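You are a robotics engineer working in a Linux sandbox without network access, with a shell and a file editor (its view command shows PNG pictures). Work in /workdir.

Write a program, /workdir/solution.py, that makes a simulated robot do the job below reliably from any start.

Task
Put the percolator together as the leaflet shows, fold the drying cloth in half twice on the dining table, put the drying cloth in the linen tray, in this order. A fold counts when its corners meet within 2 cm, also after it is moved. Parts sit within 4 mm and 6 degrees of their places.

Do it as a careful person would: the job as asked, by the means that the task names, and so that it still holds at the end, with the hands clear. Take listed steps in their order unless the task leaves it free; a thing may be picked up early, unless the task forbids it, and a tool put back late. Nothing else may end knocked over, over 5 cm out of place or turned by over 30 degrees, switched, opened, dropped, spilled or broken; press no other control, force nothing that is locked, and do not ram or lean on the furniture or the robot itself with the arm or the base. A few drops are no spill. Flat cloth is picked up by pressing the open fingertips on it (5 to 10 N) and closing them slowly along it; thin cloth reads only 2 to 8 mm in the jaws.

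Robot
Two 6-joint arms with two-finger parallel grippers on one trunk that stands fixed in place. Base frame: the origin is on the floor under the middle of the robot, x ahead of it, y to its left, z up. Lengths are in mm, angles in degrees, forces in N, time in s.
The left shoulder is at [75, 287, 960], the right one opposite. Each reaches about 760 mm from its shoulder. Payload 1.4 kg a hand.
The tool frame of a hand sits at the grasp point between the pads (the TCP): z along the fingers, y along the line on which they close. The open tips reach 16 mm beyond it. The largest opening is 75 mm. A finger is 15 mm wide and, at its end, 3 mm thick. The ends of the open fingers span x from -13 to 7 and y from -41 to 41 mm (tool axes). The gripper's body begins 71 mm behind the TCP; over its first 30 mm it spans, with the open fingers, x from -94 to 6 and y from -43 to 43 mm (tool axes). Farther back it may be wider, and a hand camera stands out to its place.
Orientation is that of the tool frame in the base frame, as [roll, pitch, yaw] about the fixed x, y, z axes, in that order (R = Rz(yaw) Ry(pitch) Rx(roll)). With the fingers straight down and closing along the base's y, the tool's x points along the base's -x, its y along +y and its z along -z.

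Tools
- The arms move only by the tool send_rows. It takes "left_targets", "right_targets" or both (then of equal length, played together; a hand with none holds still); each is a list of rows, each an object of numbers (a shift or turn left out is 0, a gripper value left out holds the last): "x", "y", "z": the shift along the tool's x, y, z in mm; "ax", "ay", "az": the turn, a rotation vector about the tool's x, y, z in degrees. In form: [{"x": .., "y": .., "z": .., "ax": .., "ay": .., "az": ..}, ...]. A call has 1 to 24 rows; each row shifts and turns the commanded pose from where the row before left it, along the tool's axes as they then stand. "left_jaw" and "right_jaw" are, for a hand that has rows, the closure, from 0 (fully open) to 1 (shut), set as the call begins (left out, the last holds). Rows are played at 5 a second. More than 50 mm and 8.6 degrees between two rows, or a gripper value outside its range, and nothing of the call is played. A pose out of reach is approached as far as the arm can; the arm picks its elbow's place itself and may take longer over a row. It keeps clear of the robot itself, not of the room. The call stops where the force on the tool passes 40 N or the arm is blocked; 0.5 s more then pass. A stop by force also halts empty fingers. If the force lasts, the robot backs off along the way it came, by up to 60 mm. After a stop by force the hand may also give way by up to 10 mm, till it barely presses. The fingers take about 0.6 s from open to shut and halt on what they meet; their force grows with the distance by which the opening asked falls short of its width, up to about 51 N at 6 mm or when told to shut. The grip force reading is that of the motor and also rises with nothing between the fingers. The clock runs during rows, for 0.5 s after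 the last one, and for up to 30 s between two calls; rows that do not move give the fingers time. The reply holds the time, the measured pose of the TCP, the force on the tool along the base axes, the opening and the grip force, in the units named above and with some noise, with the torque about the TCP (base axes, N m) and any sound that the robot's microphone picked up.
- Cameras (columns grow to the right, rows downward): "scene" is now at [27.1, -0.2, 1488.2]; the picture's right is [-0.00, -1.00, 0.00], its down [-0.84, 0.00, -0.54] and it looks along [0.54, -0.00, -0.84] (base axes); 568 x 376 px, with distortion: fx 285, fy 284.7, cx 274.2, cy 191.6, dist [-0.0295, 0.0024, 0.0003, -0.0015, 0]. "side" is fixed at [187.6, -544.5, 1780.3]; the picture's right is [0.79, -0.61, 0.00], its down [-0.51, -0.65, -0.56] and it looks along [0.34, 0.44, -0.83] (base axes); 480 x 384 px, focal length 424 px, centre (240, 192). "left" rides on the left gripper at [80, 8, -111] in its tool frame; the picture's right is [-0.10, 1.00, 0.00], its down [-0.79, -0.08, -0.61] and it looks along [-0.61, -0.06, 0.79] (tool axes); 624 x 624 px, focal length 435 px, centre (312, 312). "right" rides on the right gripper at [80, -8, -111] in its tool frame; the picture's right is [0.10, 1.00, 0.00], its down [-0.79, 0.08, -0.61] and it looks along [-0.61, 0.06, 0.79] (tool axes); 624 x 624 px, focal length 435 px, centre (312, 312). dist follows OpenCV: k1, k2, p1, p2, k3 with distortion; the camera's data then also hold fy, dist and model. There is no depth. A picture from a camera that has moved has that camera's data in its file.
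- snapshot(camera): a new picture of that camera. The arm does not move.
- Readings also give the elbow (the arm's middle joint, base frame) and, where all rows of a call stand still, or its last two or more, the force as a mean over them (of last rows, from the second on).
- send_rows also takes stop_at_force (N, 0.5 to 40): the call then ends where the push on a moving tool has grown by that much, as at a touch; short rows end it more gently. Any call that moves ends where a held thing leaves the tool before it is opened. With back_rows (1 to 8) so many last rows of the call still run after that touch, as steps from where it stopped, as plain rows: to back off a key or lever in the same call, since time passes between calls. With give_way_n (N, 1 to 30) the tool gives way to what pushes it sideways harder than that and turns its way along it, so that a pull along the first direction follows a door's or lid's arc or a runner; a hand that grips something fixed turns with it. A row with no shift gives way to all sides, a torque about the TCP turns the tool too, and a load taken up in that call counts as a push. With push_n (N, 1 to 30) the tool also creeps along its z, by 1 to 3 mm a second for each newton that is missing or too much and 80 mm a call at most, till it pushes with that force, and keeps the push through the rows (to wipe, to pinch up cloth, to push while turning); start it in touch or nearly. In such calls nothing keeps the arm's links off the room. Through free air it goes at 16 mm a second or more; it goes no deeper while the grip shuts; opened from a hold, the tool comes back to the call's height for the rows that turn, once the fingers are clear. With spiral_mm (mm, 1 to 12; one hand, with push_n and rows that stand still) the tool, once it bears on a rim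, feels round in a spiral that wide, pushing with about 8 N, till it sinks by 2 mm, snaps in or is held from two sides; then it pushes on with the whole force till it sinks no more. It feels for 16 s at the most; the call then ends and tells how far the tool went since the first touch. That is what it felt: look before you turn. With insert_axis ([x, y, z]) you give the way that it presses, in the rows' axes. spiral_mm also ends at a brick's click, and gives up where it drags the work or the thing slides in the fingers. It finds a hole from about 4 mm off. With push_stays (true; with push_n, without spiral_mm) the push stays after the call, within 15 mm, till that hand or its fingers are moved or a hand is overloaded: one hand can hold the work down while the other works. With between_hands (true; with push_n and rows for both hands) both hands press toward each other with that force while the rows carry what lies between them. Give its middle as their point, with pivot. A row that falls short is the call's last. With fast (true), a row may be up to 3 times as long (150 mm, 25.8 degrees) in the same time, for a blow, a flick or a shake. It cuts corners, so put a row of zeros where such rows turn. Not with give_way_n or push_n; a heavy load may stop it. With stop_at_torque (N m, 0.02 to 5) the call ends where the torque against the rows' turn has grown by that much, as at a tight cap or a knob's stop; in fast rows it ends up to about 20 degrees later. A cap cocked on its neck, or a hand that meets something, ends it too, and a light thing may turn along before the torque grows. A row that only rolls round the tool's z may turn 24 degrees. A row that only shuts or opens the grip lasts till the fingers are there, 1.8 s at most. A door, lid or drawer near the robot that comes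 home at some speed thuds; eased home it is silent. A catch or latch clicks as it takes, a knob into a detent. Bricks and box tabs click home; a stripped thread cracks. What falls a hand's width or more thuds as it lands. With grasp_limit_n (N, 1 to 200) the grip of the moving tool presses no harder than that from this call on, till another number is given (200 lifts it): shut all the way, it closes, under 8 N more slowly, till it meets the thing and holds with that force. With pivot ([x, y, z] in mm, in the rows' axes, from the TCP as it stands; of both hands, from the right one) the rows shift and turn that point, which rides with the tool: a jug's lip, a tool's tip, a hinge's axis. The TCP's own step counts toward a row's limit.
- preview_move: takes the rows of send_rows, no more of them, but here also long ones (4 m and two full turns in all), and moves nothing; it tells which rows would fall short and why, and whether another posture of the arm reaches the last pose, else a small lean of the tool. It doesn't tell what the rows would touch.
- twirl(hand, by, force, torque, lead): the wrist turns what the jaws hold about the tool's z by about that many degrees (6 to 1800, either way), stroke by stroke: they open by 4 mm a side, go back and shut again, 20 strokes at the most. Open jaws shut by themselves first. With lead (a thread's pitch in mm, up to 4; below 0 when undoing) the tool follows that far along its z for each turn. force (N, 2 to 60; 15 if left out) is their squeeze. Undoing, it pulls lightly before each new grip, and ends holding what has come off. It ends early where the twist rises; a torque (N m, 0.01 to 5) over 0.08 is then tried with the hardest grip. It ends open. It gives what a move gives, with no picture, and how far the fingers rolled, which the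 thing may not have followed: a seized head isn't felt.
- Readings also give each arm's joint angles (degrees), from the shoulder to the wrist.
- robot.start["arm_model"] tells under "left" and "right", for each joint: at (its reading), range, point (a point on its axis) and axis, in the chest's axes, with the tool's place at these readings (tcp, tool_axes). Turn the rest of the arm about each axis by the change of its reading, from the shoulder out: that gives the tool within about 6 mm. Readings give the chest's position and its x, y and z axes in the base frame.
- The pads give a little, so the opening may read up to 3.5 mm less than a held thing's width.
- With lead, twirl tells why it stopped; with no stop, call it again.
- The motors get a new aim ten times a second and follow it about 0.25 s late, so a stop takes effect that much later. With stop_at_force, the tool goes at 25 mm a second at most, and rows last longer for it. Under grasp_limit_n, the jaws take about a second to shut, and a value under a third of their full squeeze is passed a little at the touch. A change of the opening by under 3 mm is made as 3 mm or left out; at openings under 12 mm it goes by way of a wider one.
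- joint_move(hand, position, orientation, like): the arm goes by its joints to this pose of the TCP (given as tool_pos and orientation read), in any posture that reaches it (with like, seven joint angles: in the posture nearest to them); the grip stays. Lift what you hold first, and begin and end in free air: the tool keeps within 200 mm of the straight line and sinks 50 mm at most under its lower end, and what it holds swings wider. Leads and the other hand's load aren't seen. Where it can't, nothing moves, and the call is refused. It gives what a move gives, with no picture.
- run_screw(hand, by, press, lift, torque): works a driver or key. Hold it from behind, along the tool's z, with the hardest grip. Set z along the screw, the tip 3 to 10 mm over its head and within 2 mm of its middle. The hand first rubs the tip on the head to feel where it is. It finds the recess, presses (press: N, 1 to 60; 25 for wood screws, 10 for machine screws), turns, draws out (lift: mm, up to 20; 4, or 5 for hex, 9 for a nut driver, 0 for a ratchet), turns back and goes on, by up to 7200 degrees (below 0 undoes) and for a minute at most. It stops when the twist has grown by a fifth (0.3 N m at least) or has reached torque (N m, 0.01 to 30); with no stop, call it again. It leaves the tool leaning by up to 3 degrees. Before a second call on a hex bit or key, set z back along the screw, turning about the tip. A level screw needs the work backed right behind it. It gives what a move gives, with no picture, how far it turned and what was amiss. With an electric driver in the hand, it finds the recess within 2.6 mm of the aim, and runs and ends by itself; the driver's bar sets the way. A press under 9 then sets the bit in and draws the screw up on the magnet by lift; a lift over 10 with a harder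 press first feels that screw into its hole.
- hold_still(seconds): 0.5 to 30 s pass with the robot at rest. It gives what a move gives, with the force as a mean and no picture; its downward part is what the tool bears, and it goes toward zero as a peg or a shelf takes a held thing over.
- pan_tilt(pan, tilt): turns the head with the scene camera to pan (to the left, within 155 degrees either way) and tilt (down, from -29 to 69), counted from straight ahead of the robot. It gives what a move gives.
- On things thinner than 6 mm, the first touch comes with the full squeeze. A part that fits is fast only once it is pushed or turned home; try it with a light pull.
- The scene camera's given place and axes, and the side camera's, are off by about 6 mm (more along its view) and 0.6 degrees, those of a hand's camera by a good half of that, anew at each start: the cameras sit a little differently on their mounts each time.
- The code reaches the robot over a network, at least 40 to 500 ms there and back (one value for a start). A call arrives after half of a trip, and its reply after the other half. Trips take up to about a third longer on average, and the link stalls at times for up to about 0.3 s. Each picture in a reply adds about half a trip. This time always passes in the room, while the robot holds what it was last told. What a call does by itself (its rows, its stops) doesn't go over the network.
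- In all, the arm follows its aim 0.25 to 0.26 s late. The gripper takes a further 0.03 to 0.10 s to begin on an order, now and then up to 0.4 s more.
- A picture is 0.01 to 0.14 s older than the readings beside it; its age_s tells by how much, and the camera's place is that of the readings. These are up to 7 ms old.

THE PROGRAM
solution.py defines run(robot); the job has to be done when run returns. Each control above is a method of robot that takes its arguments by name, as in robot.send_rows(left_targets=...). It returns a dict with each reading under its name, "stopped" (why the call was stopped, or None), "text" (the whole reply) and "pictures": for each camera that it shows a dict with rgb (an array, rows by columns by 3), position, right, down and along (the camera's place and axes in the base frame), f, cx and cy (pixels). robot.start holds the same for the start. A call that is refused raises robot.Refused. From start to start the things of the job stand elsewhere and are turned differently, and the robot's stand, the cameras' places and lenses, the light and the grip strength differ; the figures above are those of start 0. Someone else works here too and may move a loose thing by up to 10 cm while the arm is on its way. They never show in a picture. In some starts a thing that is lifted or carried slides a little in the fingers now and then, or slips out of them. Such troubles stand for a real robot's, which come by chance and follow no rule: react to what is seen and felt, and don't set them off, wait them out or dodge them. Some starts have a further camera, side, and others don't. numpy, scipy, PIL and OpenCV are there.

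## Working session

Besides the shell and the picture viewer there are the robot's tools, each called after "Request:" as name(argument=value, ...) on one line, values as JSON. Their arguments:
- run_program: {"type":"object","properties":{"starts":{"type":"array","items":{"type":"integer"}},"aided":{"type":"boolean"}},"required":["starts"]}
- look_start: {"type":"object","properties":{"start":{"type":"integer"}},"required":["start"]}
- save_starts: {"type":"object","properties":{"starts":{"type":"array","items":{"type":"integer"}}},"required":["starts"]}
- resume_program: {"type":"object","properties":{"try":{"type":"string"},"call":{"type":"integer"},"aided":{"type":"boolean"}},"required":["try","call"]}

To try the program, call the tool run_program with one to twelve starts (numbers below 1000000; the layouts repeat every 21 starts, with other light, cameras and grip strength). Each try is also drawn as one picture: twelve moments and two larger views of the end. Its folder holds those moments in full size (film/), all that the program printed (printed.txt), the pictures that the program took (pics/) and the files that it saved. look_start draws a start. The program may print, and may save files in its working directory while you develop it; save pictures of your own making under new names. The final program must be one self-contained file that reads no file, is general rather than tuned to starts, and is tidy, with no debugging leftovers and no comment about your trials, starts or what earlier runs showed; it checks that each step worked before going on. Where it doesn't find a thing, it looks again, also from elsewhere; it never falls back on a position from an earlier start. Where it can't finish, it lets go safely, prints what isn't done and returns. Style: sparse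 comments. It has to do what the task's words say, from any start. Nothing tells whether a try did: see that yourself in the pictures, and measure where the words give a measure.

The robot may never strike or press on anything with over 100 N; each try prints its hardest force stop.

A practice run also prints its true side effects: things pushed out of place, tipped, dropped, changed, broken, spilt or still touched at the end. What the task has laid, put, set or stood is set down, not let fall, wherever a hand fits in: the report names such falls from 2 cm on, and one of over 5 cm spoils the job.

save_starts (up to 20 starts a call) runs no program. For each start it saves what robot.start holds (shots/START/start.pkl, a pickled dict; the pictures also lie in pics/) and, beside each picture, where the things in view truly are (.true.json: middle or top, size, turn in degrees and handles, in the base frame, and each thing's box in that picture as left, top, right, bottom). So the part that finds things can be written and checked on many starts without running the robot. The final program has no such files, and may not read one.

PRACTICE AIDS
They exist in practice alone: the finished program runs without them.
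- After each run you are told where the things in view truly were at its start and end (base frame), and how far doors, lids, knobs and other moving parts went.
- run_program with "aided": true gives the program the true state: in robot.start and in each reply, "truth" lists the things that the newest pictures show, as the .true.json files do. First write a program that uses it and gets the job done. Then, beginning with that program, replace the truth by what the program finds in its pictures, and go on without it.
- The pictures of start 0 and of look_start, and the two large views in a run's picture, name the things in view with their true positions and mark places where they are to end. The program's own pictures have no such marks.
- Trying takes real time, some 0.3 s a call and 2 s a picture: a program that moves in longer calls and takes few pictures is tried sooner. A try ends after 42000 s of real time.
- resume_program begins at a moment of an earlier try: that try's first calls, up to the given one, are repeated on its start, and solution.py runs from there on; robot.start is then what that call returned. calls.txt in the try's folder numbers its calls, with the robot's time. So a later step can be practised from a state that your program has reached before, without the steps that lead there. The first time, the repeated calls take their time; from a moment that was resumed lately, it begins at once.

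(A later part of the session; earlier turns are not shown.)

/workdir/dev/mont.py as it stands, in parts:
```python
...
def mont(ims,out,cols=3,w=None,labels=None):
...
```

Request:
run_program(starts=[11], aided=true)

```text
start 11: the program ran to its end; ended at 256 s after 185 calls; force stops 0; side effects: none; picture: runs/088_start11/film.png
truly, at the start (base frame, mm): coffee pot middle [409.0, -320.0, 807.0], turned 5.0 degrees; pump stem middle [387.0, -435.0, 815.0], turned -87.0 degrees; copper spring middle [530.0, -322.0, 760.0], turned -108.0 degrees; coffee filter cup middle [260.0, -467.0, 770.0], turned -25.0 degrees; spreader plate middle [255.0, -256.0, 757.0], turned -78.0 degrees; coffee pot lid middle [578.0, -406.0, 773.0], turned -170.0 degrees; amber knob middle [251.0, -361.0, 765.0], turned -64.0 degrees; drying cloth middle [401.0, -11.0, 751.0], its own corners [[270.0, -227.0, 751.0], [551.0, -206.0, 751.0], [525.0, 196.0, 751.0], [245.0, 174.0, 751.0]], 100% lying open; dining table top [471.0, -20.0, 750.0], turned -90.0 degrees; linen tray top [441.0, 362.0, 757.0], turned -91.0 degrees; linen tray middle [441.0, 362.0, 765.0], turned -91.0 degrees
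truly, at the end (base frame, mm): coffee pot middle [409.0, -320.0, 807.0], turned 5.0 degrees; pump stem middle [387.0, -435.0, 815.0], turned -87.0 degrees; copper spring middle [530.0, -322.0, 760.0], turned -108.0 degrees; coffee filter cup middle [260.0, -467.0, 770.0], turned -25.0 degrees; spreader plate middle [255.0, -256.0, 757.0], turned -78.0 degrees; coffee pot lid middle [578.0, -406.0, 773.0], turned -170.0 degrees; amber knob middle [251.0, -361.0, 765.0], turned -64.0 degrees; drying cloth middle [420.0, 31.0, 751.0], its own corners [[269.0, -171.0, 751.0], [550.0, -176.0, 751.0], [563.0, 223.0, 751.0], [284.0, 231.0, 751.0]], 100% lying open; dining table top [471.0, -20.0, 750.0], turned -90.0 degrees; linen tray top [441.0, 362.0, 757.0], turned -91.0 degrees; linen tray middle [441.0, 362.0, 765.0], turned -91.0 degrees; leaflet middle [654.0, -23.0, 883.0], turned -91.0 degrees
```

```bash
cd /workdir && cat lg.sh; ./lg.sh 1 "SHORT\|STEP"
```

```text
#!/bin/bash
for d in $(ls -d /workdir/runs/* | tail -${1:-1}); do echo $d; grep -v "^   t \|^route" $d/log.txt | grep "${2:-.}" | cut -c1-220; done
/workdir/runs/088_start11
SHORT right hand out of reach, approached as far as the arm can: row 6 (row 6: the arm is stretched; short by 13.0 mm and 1.0 degrees)
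STEP 30 0 768 [(26.2, 0), (23.2, 1), (17.4, -1), (15.2, 0), (13.4, 0), (10.3, -1), (6.6, 0), (5.9, 0), (5.5, 1), (5.6, 1), (5.2, 2), (5.1, 3), (5.0, 2), (4.7, 4), (4.5, 3), (4.5, 5)]
SHORT right hand out of reach, approached as far as the arm can: row 3 (row 3: the arm is stretched; short by 22.0 mm and 1.0 degrees)
STEP 45 0 767 [(32.2, 1), (27.1, 0), (24.5, 0), (23.4, 0), (17.8, -1), (15.8, 0), (13.1, 0), (10.3, 0), (6.4, 0), (5.4, 0), (5.1, 0), (4.8, 1), (4.7, 1), (4.7, 1), (4.3, 2), (4.4, 2)]
STEP 52 0 767 [(31.6, 1), (28.4, 1), (26.4, 1), (22.3, 1), (18.4, 0), (15.9, 1), (13.1, 1), (10.4, 1), (7.4, 1), (4.9, 1), (4.3, 0), (4.0, 1), (3.8, 3), (3.5, 3), (3.5, 3), (3.2, 2)]
STEP 60 0 788 [(32.4, 0), (29.4, 0), (24.9, 0), (23.1, -1), (19.0, 0), (15.2, 0), (14.2, 0), (9.8, -1), (7.1, -1), (2.8, -1), (0.7, 0), (-2.9, 0), (-7.0, -1), (-6.9, 1), (-6.5, 2), (-5.8, 3)]
STEP 70 0 814 [(31.6, 1), (28.9, 1), (26.0, 0), (24.5, 0), (18.4, 1), (16.7, 0), (13.2, 0), (11.5, 1), (6.4, 0), (5.0, 1), (0.3, 2), (-0.4, 1), (-4.8, 1), (-4.1, 1), (-3.3, 3), (-2.5, 3)]
STEP 70 30 807 [(21.2, 2), (20.4, 2), (17.5, 1), (13.5, 1), (9.7, 2), (6.3, 1), (3.2, 1), (-0.4, 2), (-3.4, 1), (-5.7, 2), (-5.7, 3), (-4.5, 3), (-3.6, 3), (-3.0, 4), (-1.7, 6), (-0.6, 8)]
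STEP 70 -30 799 [(26.6, 0), (25.0, 1), (21.5, 0), (16.8, -1), (15.3, 0), (12.9, 1), (9.2, 1), (4.5, 1), (3.3, 0), (-0.8, -1), (-3.9, 0), (-5.8, 0), (-5.5, 1), (-4.1, 2), (-3.3, 4), (-2.8, 3)]
STEP 70 55 785 [(15.1, 1), (11.6, 1), (11.2, 1), (7.3, 1), (4.8, 0), (1.1, 0), (-2.0, 1), (-5.3, 1), (-5.8, 1), (-5.8, 2), (-5.0, 3), (-4.7, 4), (-4.4, 3), (-3.7, 5), (-3.3, 6), (-2.5, 6)]
STEP 70 -55 774 [(24.6, 0), (21.7, 0), (19.0, -1), (15.9, 0), (12.9, 0), (9.8, 0), (7.0, -1), (5.2, 0), (4.8, 0), (4.5, 0), (4.2, 1), (3.9, 1), (3.9, 2), (3.7, 2), (3.2, 2), (3.2, 2)]
```

View /workdir/runs/088_start11/film.png

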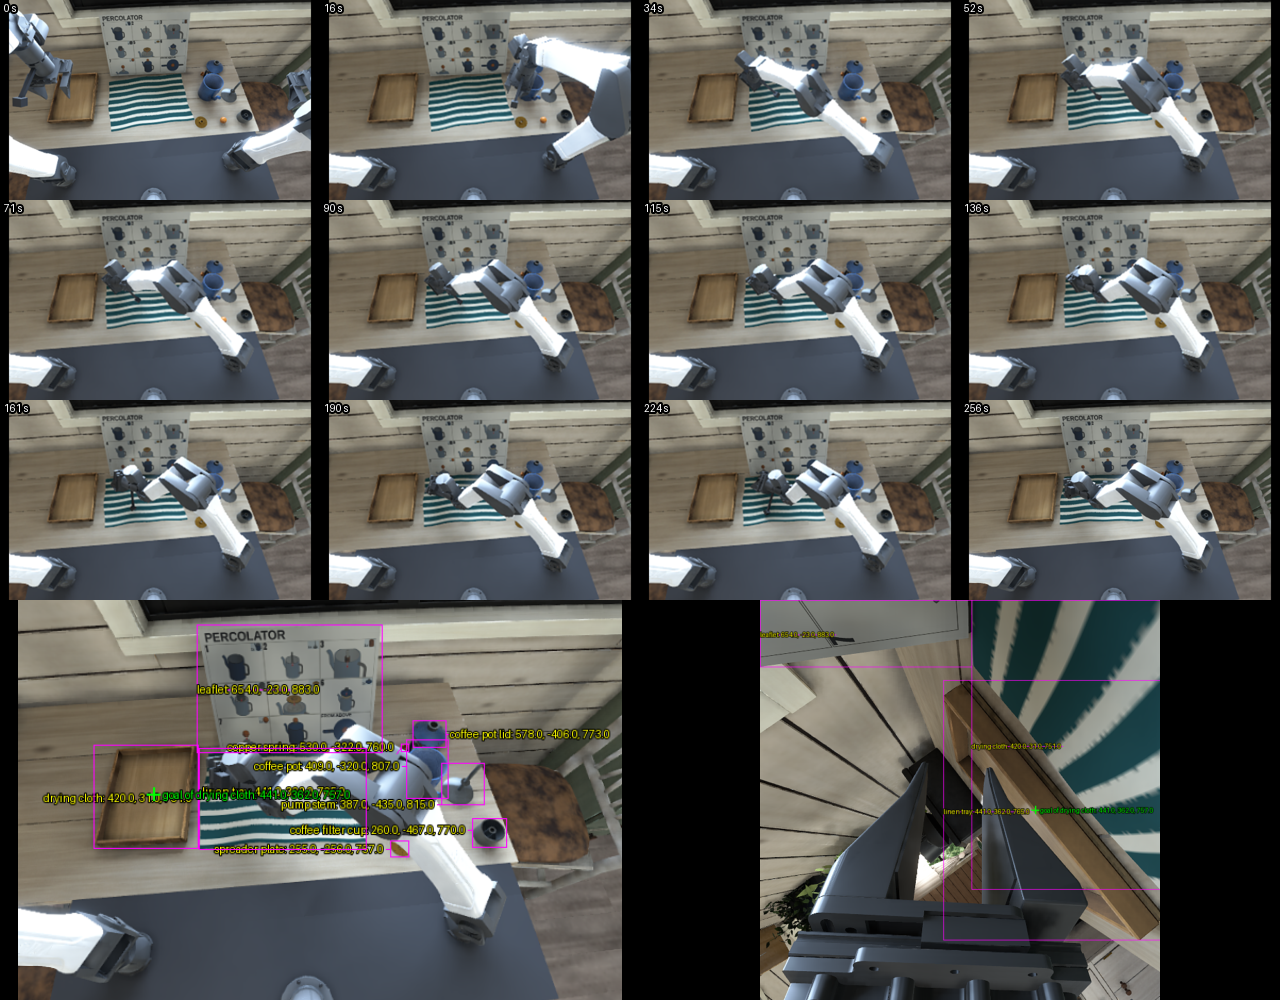

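```bash
cd /workdir && ls runs | grep "^00[89]"; grep -v "^   t \|^route" runs/008*/log.txt | sed 's/  */ /g' | cut -c1-165 | grep -v "^ v" | head -150
```

```text
008_start3
009_start3
calibrate right {'fingers': 0.95720434} [ 5.36 -4.27 -5.41 -0.01 -0. 0. ]
calibrate right {'fingers': 0.9278945} [ 5.35 -3.79 -5.47 -0. 0. 0. ]
calibrate right {'fingers': 0.9382716} [ 5.37 -3.75 -5.45 -0. 0. 0. ]
===== stem
15.0 -6.82 13.25 64.92 29.29
miss [-0.07 0.45 -0.76]
width 9.0 23.9
in hand [4.2 0. 0. ] [0. 0.] 118.72
in hand [ 4.47 -0.23 0.72] [ 0.06 -0.07]
 off [ 0.3 -1.17] 158.56 tilt [-0.21 0.02] F [-1.6 -0.6 -1. ] hand [ 4.37 -0.13 0.94] [ 0.08 -0.11] rod [ -0.24 -1.27 289.51]
 off [ 0.64 -0.68] 154.85 tilt [-0.08 0.09] F [ 0.7 -0.2 0.4] hand [ 4.35 -0.09 1.03] [ 0.09 -0.08] rod [ 0.42 -0.63 285.79]
 off [-0.76 -0.52] 115.69 tilt [0.42 0.12] F [2.3 1. 0.4] hand [ 4.32 -0.13 1.12] [ 0.11 -0.01] rod [ 0.18 -0.35 246.63]
 off [0.25 0.61] 118.57 tilt [ 0.22 -0.03] F [-0.9 -0.2 -1.1] hand [ 4.28 -0.13 1.17] [ 0.19 -0.04] rod [ 0.72 0.42 249.51]
 off [0.24 0.65] 118.6 tilt [ 0.22 -0.05] F [ 0. -0.9 -0.5] hand [ 4.26 -0.13 1.19] [ 0.21 -0.04] rod [ 0.7 0.41 249.54]
 off [-0.4 0.48] 117.06 tilt [ 0.34 -0.09] F [ 0.1 -0.6 -0.5] hand [ 4.24 -0.14 1.22] [ 0.22 -0.04] rod [ 0.35 0.16 248. ]
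 off [-0.46 0.42] 117.13 tilt [ 0.36 -0.1 ] F [ 1.4 0.4 -1. ] hand [ 4.25 -0.16 1.22] [ 0.25 -0.03] rod [ 0.32 0.07 248.07]
 off [-0.42 0.42] 117.12 tilt [ 0.35 -0.11] F [ 0.1 1.1 -0.8] hand [ 4.24 -0.16 1.21] [ 0.25 -0.03] rod [ 0.35 0.05 248.06]
 off [0.5 0.48] 118.43 tilt [ 0.18 -0.1 ] F [-0.5 0. -1.1] hand [ 4.22 -0.14 1.22] [ 0.24 -0.04] rod [ 0.88 0.12 249.37]
 off [0.86 0.31] 118.44 tilt [ 0.14 -0.1 ] F [ 0.3 0.4 -0.1] hand [ 4.22 -0.14 1.21] [ 0.25 -0.02] rod [ 1.15 -0.05 249.38]
 off [-0.82 -1.16] 116.55 tilt [ 0.44 -0.05] F [-0.2 0.4 0. ] hand [ 4.25 -0.16 1.19] [ 0.27 -0.02] rod [ 0.16 -1.39 247.48]
 off [-0.15 -1.02] 117.48 tilt [ 0.36 -0.03] F [-0.7 0.3 0.2] hand [ 4.23 -0.16 1.2 ] [ 0.27 -0.03] rod [ 0.64 -1.23 248.42]
 off [ 0.79 -0.82] 115.66 tilt [ 0.25 -0.08] F [ 0.3 1.3 -0.3] hand [ 4.23 -0.17 1.2 ] [ 0.27 -0.01] rod [ 1.32 -1.11 246.6 ]
 off [ 0.36 -0.91] 112.79 tilt [ 0.31 -0.06] F [ 0.4 0.8 -0.5] hand [ 4.15 -0.18 1.27] [ 0.28 -0.05] rod [ 1.03 -1.17 243.73]
 off [-0.14 -1.03] 108.63 tilt [ 0.42 -0.05] F [0.1 0.5 0.1] hand [ 4.14 -0.19 1.27] [ 0.29 -0.08] rod [ 0.78 -1.25 239.57]
 off [-0.18 -1. ] 105.19 tilt [ 0.43 -0.05] F [ 0.3 1. -0.2] hand [ 4.21 -0.2 1.23] [ 0.31 -0.04] rod [ 0.78 -1.22 236.13]
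 off [ 1.62 -0.59] 92.49 tilt [ 0.21 -0.14] F [-0.4 -0.2 -0.4] hand [ 4.26 -0.25 1.18] [0.35 0. ] rod [ 2.08 -1. 223.42]
 off [-0.86 -0.91] 76.96 tilt [ 0.54 -0.08] F [ 0.1 0.5 -1. ] hand [ 4.21 -0.25 1.25] [0.34 0.03] rod [ 0.36 -1.17 207.89]
 off [2.05 0.23] 63.62 tilt [ 0.16 -0.2 ] F [ 0.4 -0.1 -0.4] hand [ 4.08 -0.29 1.37] [0.34 0.03] rod [ 2.4 -0.3 194.55]
 off [-0.28 0.18] 48.08 tilt [ 0.15 -0.24] F [-0.1 -0.1 0.4] hand [ 3.91 -0.27 1.52] [0.33 0.03] rod [ 0.05 -0.43 179.01]
 off [-1.33 -0.08] 33.7 tilt [ 0.15 -0.26] F [-0.1 -0.7 -1.6] hand [ 3.76 -0.27 1.64] [ 0.32 -0.02] rod [ -1. -0.72 164.64]
 off [0.62 0.21] 18.71 tilt [-0.03 -0.23] F [-1.1 -0.5 -0.5] hand [ 3.59 -0.22 1.79] [ 0.24 -0.05] rod [ 0.53 -0.34 149.65]
 off [0.41 0.24] 5.63 tilt [-0.15 -0.27] F [-2.2 0. 0.4] hand [ 3.44 -0.19 1.93] [ 0.22 -0.1 ] rod [ 0.07 -0.39 136.56]
 off [0.42 0.2 ] 5.7 tilt [-0.2 -0.25] F [-0.5 -0.2 4.2] hand [ 3.26 -0.2 2.06] [ 0.19 -0.12] rod [ -0.05 -0.39 136.63]
 off [0.89 0.27] 5.7 tilt [-0.45 -0.14] F [ 0.3 -0.2 4.7] hand [ 2.93 -0.26 2.28] [-0.08 0.08] rod [ -0.15 -0.06 136.63]
 off [0.82 0.3 ] 5.82 tilt [-0.54 -0.09] F [-0.7 -0.1 9.3] hand [ 2.62 -0.27 2.51] [-0.16 0.27] rod [ -0.42 0.09 136.75]
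seated [-0.16 0.19 3.2 ] [-0.2 0.02]
truth {'pot': (array([ 438., -211., 807.]), 0), 'stem': (array([ 438., -211., 819.]), 0)}
===== spring
10.0 28.7 13.25 10.71 6.73
miss [ 0.29 -0.2 1.03]
width 15.9 26.6
in hand [3.6 0. 0. ] [0. 0.] 20.44
in hand [ 5.82 -0.61 0.15] [1.71 0.27]
 off [6.33 1.91] 159.76 tilt [ 0.92 -1.99] F [1.7 0.2 0. ] hand [ 6.02 -0.67 -0.03] [2.23 0.52] rod [ -0.71 0.19 134.37]
 off [-0.75 -1.93] 150.33 tilt [ 0.88 -0.42] F [ 2.3 -0.4 0.6] hand [ 6.03 -0.68 0.04] [2.6 0.85] rod [ -0.82 0.16 134.83]
 off [0.49 0.21] 137.67 tilt [ 0.19 -0.09] F [ 0. 1. -0.3] hand [ 6.05 -0.68 0.11] [2.83 1.11] rod [ -0.92 0.13 135.35]
 off [-0.01 0.08] 136.21 tilt [ 0.41 -0.18] F [ 0.2 -0.6 -0.3] hand [ 6.03 -0.75 0.17] [2.97 1.26] rod [ -1. 0.1 135.57]
 off [-0.32 0.84] 132.98 tilt [ 0.45 -0.34] F [0.5 0.2 0.4] hand [ 6.05 -0.73 0.12] [3.08 1.35] rod [ -1.09 0.07 135.82]
 off [0.38 1.07] 129.88 tilt [ 0.31 -0.44] F [ 1. -0.3 -0.2] hand [ 6.1 -0.74 0.11] [3.16 1.53] rod [ -1.21 0.02 136.04]
 off [0.69 1.17] 128.44 tilt [ 0.35 -0.54] F [0.9 0.4 1. ] hand [ 6.23 -0.75 -0.05] [3.25 1.66] rod [ -1.27 -0. 136.12]
 off [1.37 1.3 ] 125.93 tilt [ 0.16 -0.67] F [-0.8 0.6 0.9] hand [ 6.34 -0.78 -0.16] [3.3 1.71] rod [ -1.29 -0.01 136.14]
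 off [1.31 1.19] 113.12 tilt [-0.02 -0.55] F [ 0.3 0.4 -0.1] hand [ 6.44 -0.73 -0.26] [3.25 1.87] rod [ -1.14 0.06 135.71]
 off [0.89 1.11] 97.57 tilt [ 0.26 -0.82] F [-0.5 0.1 0.4] hand [ 6.48 -0.83 -0.25] [3.45 1.92] rod [ -1.14 0.05 135.7 ]
 off [0.83 1.09] 83.05 tilt [-0.21 -1.3 ] F [1. 0.3 0.7] hand [ 6.41 -0.96 -0.4 ] [3.8 1.32] rod [ -1.14 0.05 135.71]
 off [0.54 1.1 ] 67.97 tilt [-0.21 -1.33] F [ 0.8 -0.1 0.1] hand [ 6.42 -0.9 -0.37] [3.8 1.25] rod [ -1.14 0.05 135.71]
 off [0.6 1.21] 53.5 tilt [-0.22 -1.34] F [0.1 0.2 2.3] hand [ 6.42 -0.9 -0.37] [3.8 1.25] rod [ -1.14 0.05 135.71]
seated [-0.76 0.3 51.42] [ 0.69 -0.36]
truth {'pot': (array([ 439., -209., 807.]), 0), 'spring': (array([ 438., -209., 815.]), 0)}
===== cup
10.0 -10.73 13.24 24.1 4.65
miss [-0.74 -1.31 -0.88]
width 56.3 21.6
in hand [2.68 0. 0. ] [0. 0.] 41.6
in hand [ 1.93 -0.21 0.58] [-0.04 0.24]
 off [-2.18 -4.37] 159.15 tilt [0.38 0.34] F [-1. 0.8 0.3] hand [ 1.79 -0.22 0.74] [0.01 0.26] rod [ -1.27 0.02 135.78]
 off [-0.27 0.36] 153.77 tilt [0.51 0.33] F [-0.1 0.2 -0.7] hand [ 1.75 -0.23 0.78] [-0.02 0.26] rod [ -1.3 0.03 135.81]
 off [1.24 1.12] 135.05 tilt [-0.21 -0.17] F [1.8 0.2 0. ] hand [ 1.72 -0.23 0.81] [-0.02 0.29] rod [ -1.3 0.03 135.81]
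 off [0.12 0.73] 136.05 tilt [-0.12 -0.14] F [-0.6 0.9 0. ] hand [ 1.71 -0.23 0.82] [-0.02 0.29] rod [ -1.3 0.03 135.81]
 off [-0.55 0.2 ] 136.34 tilt [-0.03 -0.12] F [ 0.3 -0.2 -1. ] hand [ 1.71 -0.23 0.82] [-0.03 0.29] rod [ -1.3 0.03 135.81]
 off [-0.54 0.16] 136.39 tilt [-0.04 -0.13] F [ 1.3 0.4 -0.6] hand [ 1.71 -0.23 0.82] [-0.03 0.29] rod [ -1.3 0.03 135.81]
 off [-0.99 -0.71] 137.27 tilt [ 0.11 -0.08] F [2. 0.7 0.3] hand [ 1.72 -0.23 0.81] [-0.02 0.29] rod [ -1.3 0.03 135.81]
 off [ 0.02 -0.54] 138.42 tilt [-0.08 0.08] F [ 0.1 -0.2 -0.5] hand [ 1.72 -0.23 0.81] [-0.02 0.29] rod [ -1.31 0.03 135.83]
 off [ 0.43 -0.37] 138.48 tilt [-0.13 -0.09] F [-0.9 -0.3 -0.2] hand [ 1.72 -0.23 0.8 ] [-0.02 0.28] rod [ -1.31 0.03 135.83]
 off [ 1.7 -0.05] 138.39 tilt [-0.42 -0.15] F [ 0.9 -0.8 0. ] hand [ 1.73 -0.23 0.8 ] [-0.01 0.28] rod [ -1.31 0.03 135.83]
 off [-1.71 -0.79] 133.7 tilt [ 0.11 -0.05] F [ 0.7 -0.2 -0.4] hand [ 1.72 -0.24 0.8 ] [-0.02 0.3 ] rod [ -1.31 0.03 135.83]
 off [ 0.05 -0.16] 137.54 tilt [-0.16 -0.12] F [-1.4 -0.4 -0.2] hand [ 1.73 -0.23 0.8 ] [-0.02 0.29] rod [ -1.31 0.03 135.83]
 off [1.46 0.22] 137.6 tilt [-0.48 -0.01] F [-0.7 1.6 -0.4] hand [ 1.73 -0.23 0.8 ] [-0.01 0.27] rod [ -1.31 0.03 135.84]
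 off [1.96 0.36] 135.11 tilt [-0.66 -0.05] F [ 1.1 -0.5 0.2] hand [ 1.73 -0.23 0.8 ] [-0.02 0.26] rod [ -1.3 0.04 135.84]
 off [1.25 0.27] 133.26 tilt [-0.48 -0.17] F [0.2 0.2 0.3] hand [ 1.73 -0.23 0.8 ] [-0.02 0.27] rod [ -1.3 0.04 135.85]
 off [1.04 0.34] 130.98 tilt [-0.55 -0.19] F [-0.8 0.2 -0.1] hand [ 1.73 -0.23 0.8 ] [-0.02 0.27] rod [ -1.34 0.02 135.89]
 off [1.95 0.66] 115.17 tilt [-0.47 -0.36] F [ 0.3 0.2 -0.4] hand [ 1.73 -0.24 0.8 ] [-0. 0.28] rod [ -1.3 0.04 135.86]
 off [1.8 0.62] 98.86 tilt [-0.58 -0.4 ] F [-0.5 0.2 -0.1] hand [ 1.72 -0.24 0.81] [0.01 0.27] rod [ -1.26 0.06 135.85]
 off [1.89 0.64] 84.82 tilt [-0.61 -0.34] F [-0.6 -0.5 -0.3] hand [ 1.73 -0.24 0.81] [0.01 0.28] rod [ -1.25 0.07 135.78]
 off [1.47 0.48] 74.79 tilt [-0.8 -0.35] F [ 0.5 -0.4 2.9] hand [ 1.7 -0.24 0.88] [-0.03 0.22] rod [ -1.25 0.06 135.78]
 off [1.56 0.52] 74.87 tilt [-0.83 -0.36] F [-0.7 0.9 2.8] hand [ 1.68 -0.24 0.91] [-0.03 0.21] rod [ -1.24 0.06 135.68]
 off [1.67 0.56] 74.86 tilt [-0.87 -0.35] F [0.4 0.3 3.7] hand [ 1.68 -0.24 0.92] [-0.03 0.21] rod [ -1.24 0.06 135.57]
 off [1.7 0.59] 74.86 tilt [-0.9 -0.35] F [0.4 0.2 5.5] hand [ 1.67 -0.24 0.93] [-0.04 0.23] rod [ -1.22 0.07 135.46]
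 off [1.81 0.66] 74.75 tilt [-0.97 -0.39] F [-0.3 -0.3 7.2] hand [ 1.67 -0.24 0.94] [-0.02 0.23] rod [ -1.22 0.07 135.36]
seated [ 0.86 0.98 75.11] [0.08 0.17]
truth {'pot': (array([ 439., -209., 807.]), 0), 'cup': (array([ 441., -207., 845.]), 0)}
===== plate
0.0 34.02 13.23 19.57 25.61
miss [-0.02 0.08 -0.2 ]
width 19.7 21.6
in hand [-1.61 0. 0. ] [0. 0.] 21.68
in hand [-1.33 -0.08 0.59] [-0.35 0.01]
 off [ 0.07 -2.04] 158.48 tilt [-0.88 0.43] F [-1.4 0.2 -0.6] hand [-1.47 -0.13 0.8 ] [-0.25 -0.12] rod [ -1.26 0.07 135.38]
 off [ 1.2 -0.09] 154.18 tilt [ 0.01 -0.01] F [-1.4 0.4 0.1] hand [-1.53 -0.14 0.89] [-0.22 -0.15] rod [ -1.27 0.07 135.39]
 off [ 0.36 -0.37] 138.5 tilt [0.03 0.04] F [-0.4 1. -0.4] hand [-1.52 -0.16 0.92] [-0.23 -0.09] rod [ -1.27 0.07 135.39]
 off [-0.21 -0.6 ] 135.6 tilt [ 0.15 -0.13] F [ 0.9 0.2 -0.3] hand [-1.53 -0.14 0.99] [-0.25 -0.07] rod [ -1.26 0.07 135.39]
 off [-0.61 -0.65] 136.64 tilt [ 0.26 -0.07] F [-0.7 -1. 0. ] hand [-1.54 -0.11 1.03] [-0.3 -0.03] rod [ -1.27 0.07 135.39]
 off [ 0.27 -0.46] 137.28 tilt [ 0.1 -0.14] F [-0.1 -0.3 -0.6] hand [-1.53 -0.14 1.02] [-0.28 -0.03] rod [ -1.26 0.08 135.39]
 off [ 0.3 -0.46] 137.3 tilt [ 0.05 -0.14] F [-0.4 0.3 0. ] hand [-1.53 -0.15 1.03] [-0.27 -0.05] rod [ -1.25 0.08 135.38]
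 off [ 0.31 -0.05] 137.26 tilt [ 0.04 -0.19] F [ 0. 0.1 -0.3] hand [-1.53 -0.16 1. ] [-0.25 -0.05] rod [ -1.24 0.09 135.38]
 off [0.76 0.17] 135.39 tilt [-0.1 -0.2] F [-0.4 0.1 -0.6] hand [-1.53 -0.15 1.02] [-0.26 -0.07] rod [ -1.24 0.09 135.37]
 off [0.71 0.25] 132.14 tilt [-0.02 -0.21] F [ 0. 0.2 -1.1] hand [-1.53 -0.14 1.05] [-0.23 -0.06] rod [ -1.24 0.1 135.37]
 off [1.33 0.4 ] 129.25 tilt [-0.22 -0.24] F [-0.1 -0.4 1.2] hand [-1.56 -0.13 1.07] [-0.26 -0.12] rod [ -1.24 0.1 135.37]
 off [1.24 0.72] 126.62 tilt [-0.23 -0.19] F [ 0.5 1.3 -0.9] hand [-1.57 -0.12 1.11] [-0.29 -0.12] rod [ -1.25 0.09 135.36]
 off [1.28 0.92] 114.94 tilt [-0.33 -0.21] F [0.7 0.2 3.1] hand [-1.61 -0.13 1.21] [-0.25 -0.19] rod [ -1.26 0.09 135.36]
 off [1.26 0.93] 114.92 tilt [-0.3 -0.23] F [ 1.5 -0.5 4.7] hand [-1.63 -0.15 1.27] [-0.24 -0.16] rod [ -1.27 0.08 135.37]
 off [1.24 0.95] 114.93 tilt [-0.31 -0.22] F [2.6 0.6 5.4] hand [-1.64 -0.16 1.3 ] [-0.23 -0.16] rod [ -1.29 0.07 135.37]
 off [1.14 0.91] 114.96 tilt [-0.4 -0.26] F [1.7 0.5 7.5] hand [-1.66 -0.17 1.35] [-0.23 -0.16] rod [ -1.31 0.07 135.37]
seated [ 0.07 1.31 114.95] [-0.5 -0.13]
truth {'pot': (array([ 439., -209., 807.]), 0), 'plate': (array([ 440., -207., 872.]), 0)}
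===== lid
20.0 2.95 13.23 28.73 41.1
miss [ 1.81 -1.59 3.14]
width 28.1 21.4
in hand [3.42 0. 0. ] [0. 0.] 52.01
in hand [ 3.91 -0.25 0.87] [ 0.12 -0.5 ]
 off [-4.02 -4.88] 149.71 tilt [0.9 0.43] F [0.5 0.1 0.1] hand [ 3.7 -0.23 1.03] [ 0.09 -0.77] rod [ -1.19 0.09 135.37]
 off [-0.19 0.13] 153.59 tilt [-0.04 0.01] F [2.1 0.3 0.3] hand [ 3.6 -0.22 1.09] [ 0.07 -0.81] rod [ -1.19 0.09 135.37]
 off [3.57 1.76] 123.86 tilt [-0.82 -0.25] F [-0.2 -0.2 -0.3] hand [ 3.57 -0.23 1.11] [ 0.09 -0.81] rod [ -1.19 0.09 135.37]
 off [-2.29 -0.25] 117.96 tilt [ 0.09 -0.12] F [-0.3 0. -0.4] hand [ 3.62 -0.26 1.06] [ 0.09 -0.86] rod [ -1.21 0.09 135.37]
 off [-0.48 0.51] 114.44 tilt [0.65 0.06] F [-0.8 0.6 -0.3] hand [ 3.71 -0.26 1.07] [ 0.11 -0.43] rod [ -1.21 0.09 135.37]
 off [0.36 0.79] 116.68 tilt [0.67 0.05] F [-0.6 0.3 -1.3] hand [ 3.69 -0.27 1.1 ] [ 0.12 -0.35] rod [ -1.21 0.09 135.37]
 off [-0.03 0.53] 116.93 tilt [0.76 0.07] F [ 0.5 -0.7 -0.6] hand [ 3.68 -0.27 1.11] [ 0.12 -0.34] rod [ -1.21 0.09 135.37]
 off [0.71 0.33] 116.76 tilt [0.48 0.1 ] F [ 0.7 -0.6 -1. ] hand [ 3.68 -0.27 1.11] [ 0.12 -0.35] rod [ -1.21 0.09 135.37]
 off [0.18 0.13] 117.44 tilt [0.49 0.09] F [ 1. -1.2 -0.2] hand [ 3.68 -0.27 1.11] [ 0.12 -0.34] rod [ -1.21 0.09 135.37]
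 off [-0.58 -0.06] 115.53 tilt [0.47 0.1 ] F [ 0. 0.1 -0.5] hand [ 3.71 -0.26 1.09] [ 0.12 -0.36] rod [ -1.21 0.09 135.37]
 off [-0.41 -0.14] 114.54 tilt [0.78 0.19] F [-1.1 0.3 1.2] hand [ 3.81 -0.26 1.07] [0.1 0.07] rod [ -1.21 0.09 135.37]
 off [-0.06 0.23] 112.93 tilt [2.33 0.53] F [2. 0. 1.3] hand [ 4.11 -0.25 1.14] [0.04 2.19] rod [ -1.21 0.09 135.37]
 off [-0.15 0.14] 111.6 tilt [2.38 0.59] F [-0.5 -0.1 0.8] hand [ 4.23 -0.24 1.09] [0.08 2.46] rod [ -1.22 0.09 135.38]
 off [1.21 0.01] 107.72 tilt [ 0.03 -0.09] F [-1.3 0.1 2.5] hand [ 4.13 -0.26 1.03] [ 0.08 -0.03] rod [ -1.22 0.09 135.38]
seated [ 1.35 -0.12 108.07] [-0.37 -0.1 ]
truth {'pot': (array([ 439., -209., 807.]), 0), 'lid': (array([ 441., -209., 881.]), 0)}
===== knob
0.0 -13.23 13.23 10.48 55.62
miss [-1.1 -0.37 -0.94]
width 29.0 21.7
in hand [0.29 0. 0. ] [0. 0.] 24.77
in hand [ 0.35 -0.53 1.82] [0.75 2.6 ]
 off [-0.3 -1.89] 183.45 tilt [ 2.89 -0.48] F [-1.4 -0.3 -0.6] hand [ 0.37 -0.51 2.08] [0.65 3.43] rod [ -1.25 0.07 135.38]
 off [-2.07 -1.32] 168.34 tilt [ 0.85 -0.08] F [ 0.2 -0.1 0.3] hand [ 0.18 -0.5 2.3 ] [0.69 3.68] rod [ -1.25 0.07 135.38]
 off [-1. 0.49] 157.34 tilt [-0.47 -0.14] F [ 0.6 0.6 -0.7] hand [ 0.07 -0.55 2.44] [0.78 3.75] rod [ -1.25 0.08 135.38]
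 off [-0.29 0.68] 157.3 tilt [-0.6 -0.24] F [ 1.1 -0.2 -0.1] hand [-0. -0.59 2.55] [0.86 3.76] rod [ -1.25 0.08 135.38]
 off [0.3 0.8] 157.06 tilt [-0.7 -0.32] F [ 0.5 1.4 -0.1] hand [-0.07 -0.6 2.63] [0.9 3.79] rod [ -1.25 0.08 135.38]
 off [0.11 0.73] 156.49 tilt [-0.74 -0.36] F [0.4 0.2 0.4] hand [-0.11 -0.6 2.69] [0.93 3.73] rod [ -1.24 0.08 135.38]
 off [0.08 0.72] 156.49 tilt [-0.79 -0.36] F [ 0.3 -0.6 -0.2] hand [-0.13 -0.61 2.72] [0.92 3.68] rod [ -1.24 0.08 135.38]
 off [-0.47 0.23] 155.16 tilt [-0.69 -0.36] F [ 0.6 -0.3 -1.7] hand [-0.12 -0.6 2.7 ] [0.94 3.64] rod [ -1.24 0.08 135.38]
```

```bash
cd /workdir && grep -v "^   t \|^route" runs/008*/log.txt | sed 's/  */ /g' | cut -c1-120 | sed -n '/===== knob/,$p' | head -16; ls runs/008*/pics | tail -3; ls runs/008*/pics/*right.png | wc -l; ls runs/008*/v*.jpg | wc -l
```

```text
===== knob
0.0 -13.23 13.23 10.48 55.62
 v121 right pot:0.88 knob:0.25
 v122 right pot:0.90 knob:0.66
 v123 right knob:0.64
miss [-1.1 -0.37 -0.94]
width 29.0 21.7
in hand [0.29 0. 0. ] [0. 0.] 24.77
 v124 right knob:0.90
in hand [ 0.35 -0.53 1.82] [0.75 2.6 ]
 v125 right knob:0.86 pot:0.76 lid:0.96
 off [-0.3 -1.89] 183.45 tilt [ 2.89 -0.48] F [-1.4 -0.3 -0.6] hand [ 0.37 -0.51 2.08] [0.65 3.43] rod [ -1.25 0.07 135.
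 v126 right knob:0.88 pot:0.76 lid:0.87
 off [-2.07 -1.32] 168.34 tilt [ 0.85 -0.08] F [ 0.2 -0.1 0.3] hand [ 0.18 -0.5 2.3 ] [0.69 3.68] rod [ -1.25 0.07 135.3
 v127 right knob:0.91 pot:0.76 lid:0.80
 off [-1. 0.49] 157.34 tilt [-0.47 -0.14] F [ 0.6 0.6 -0.7] hand [ 0.07 -0.55 2.44] [0.78 3.75] rod [ -1.25 0.08 135.38]
388_right.png
389_right.json
389_right.png
163
153
```

```bash
cd /workdir && python3 - <<'E'
import cv2,sys,glob; sys.path.insert(0,'dev'); from mont import mont
ims=[]
for k in (121,122,123,124,128,134):
    im=cv2.imread(glob.glob('runs/008*')[0]+f'/v{k:03d}.jpg')
    ims.append(im[110:430,150:470][::-1,::-1] if k>121 else im[40:360,150:470][::-1,::-1])
mont(ims,'pics/m.png',3,520)
E
```

```text
(no output)
```

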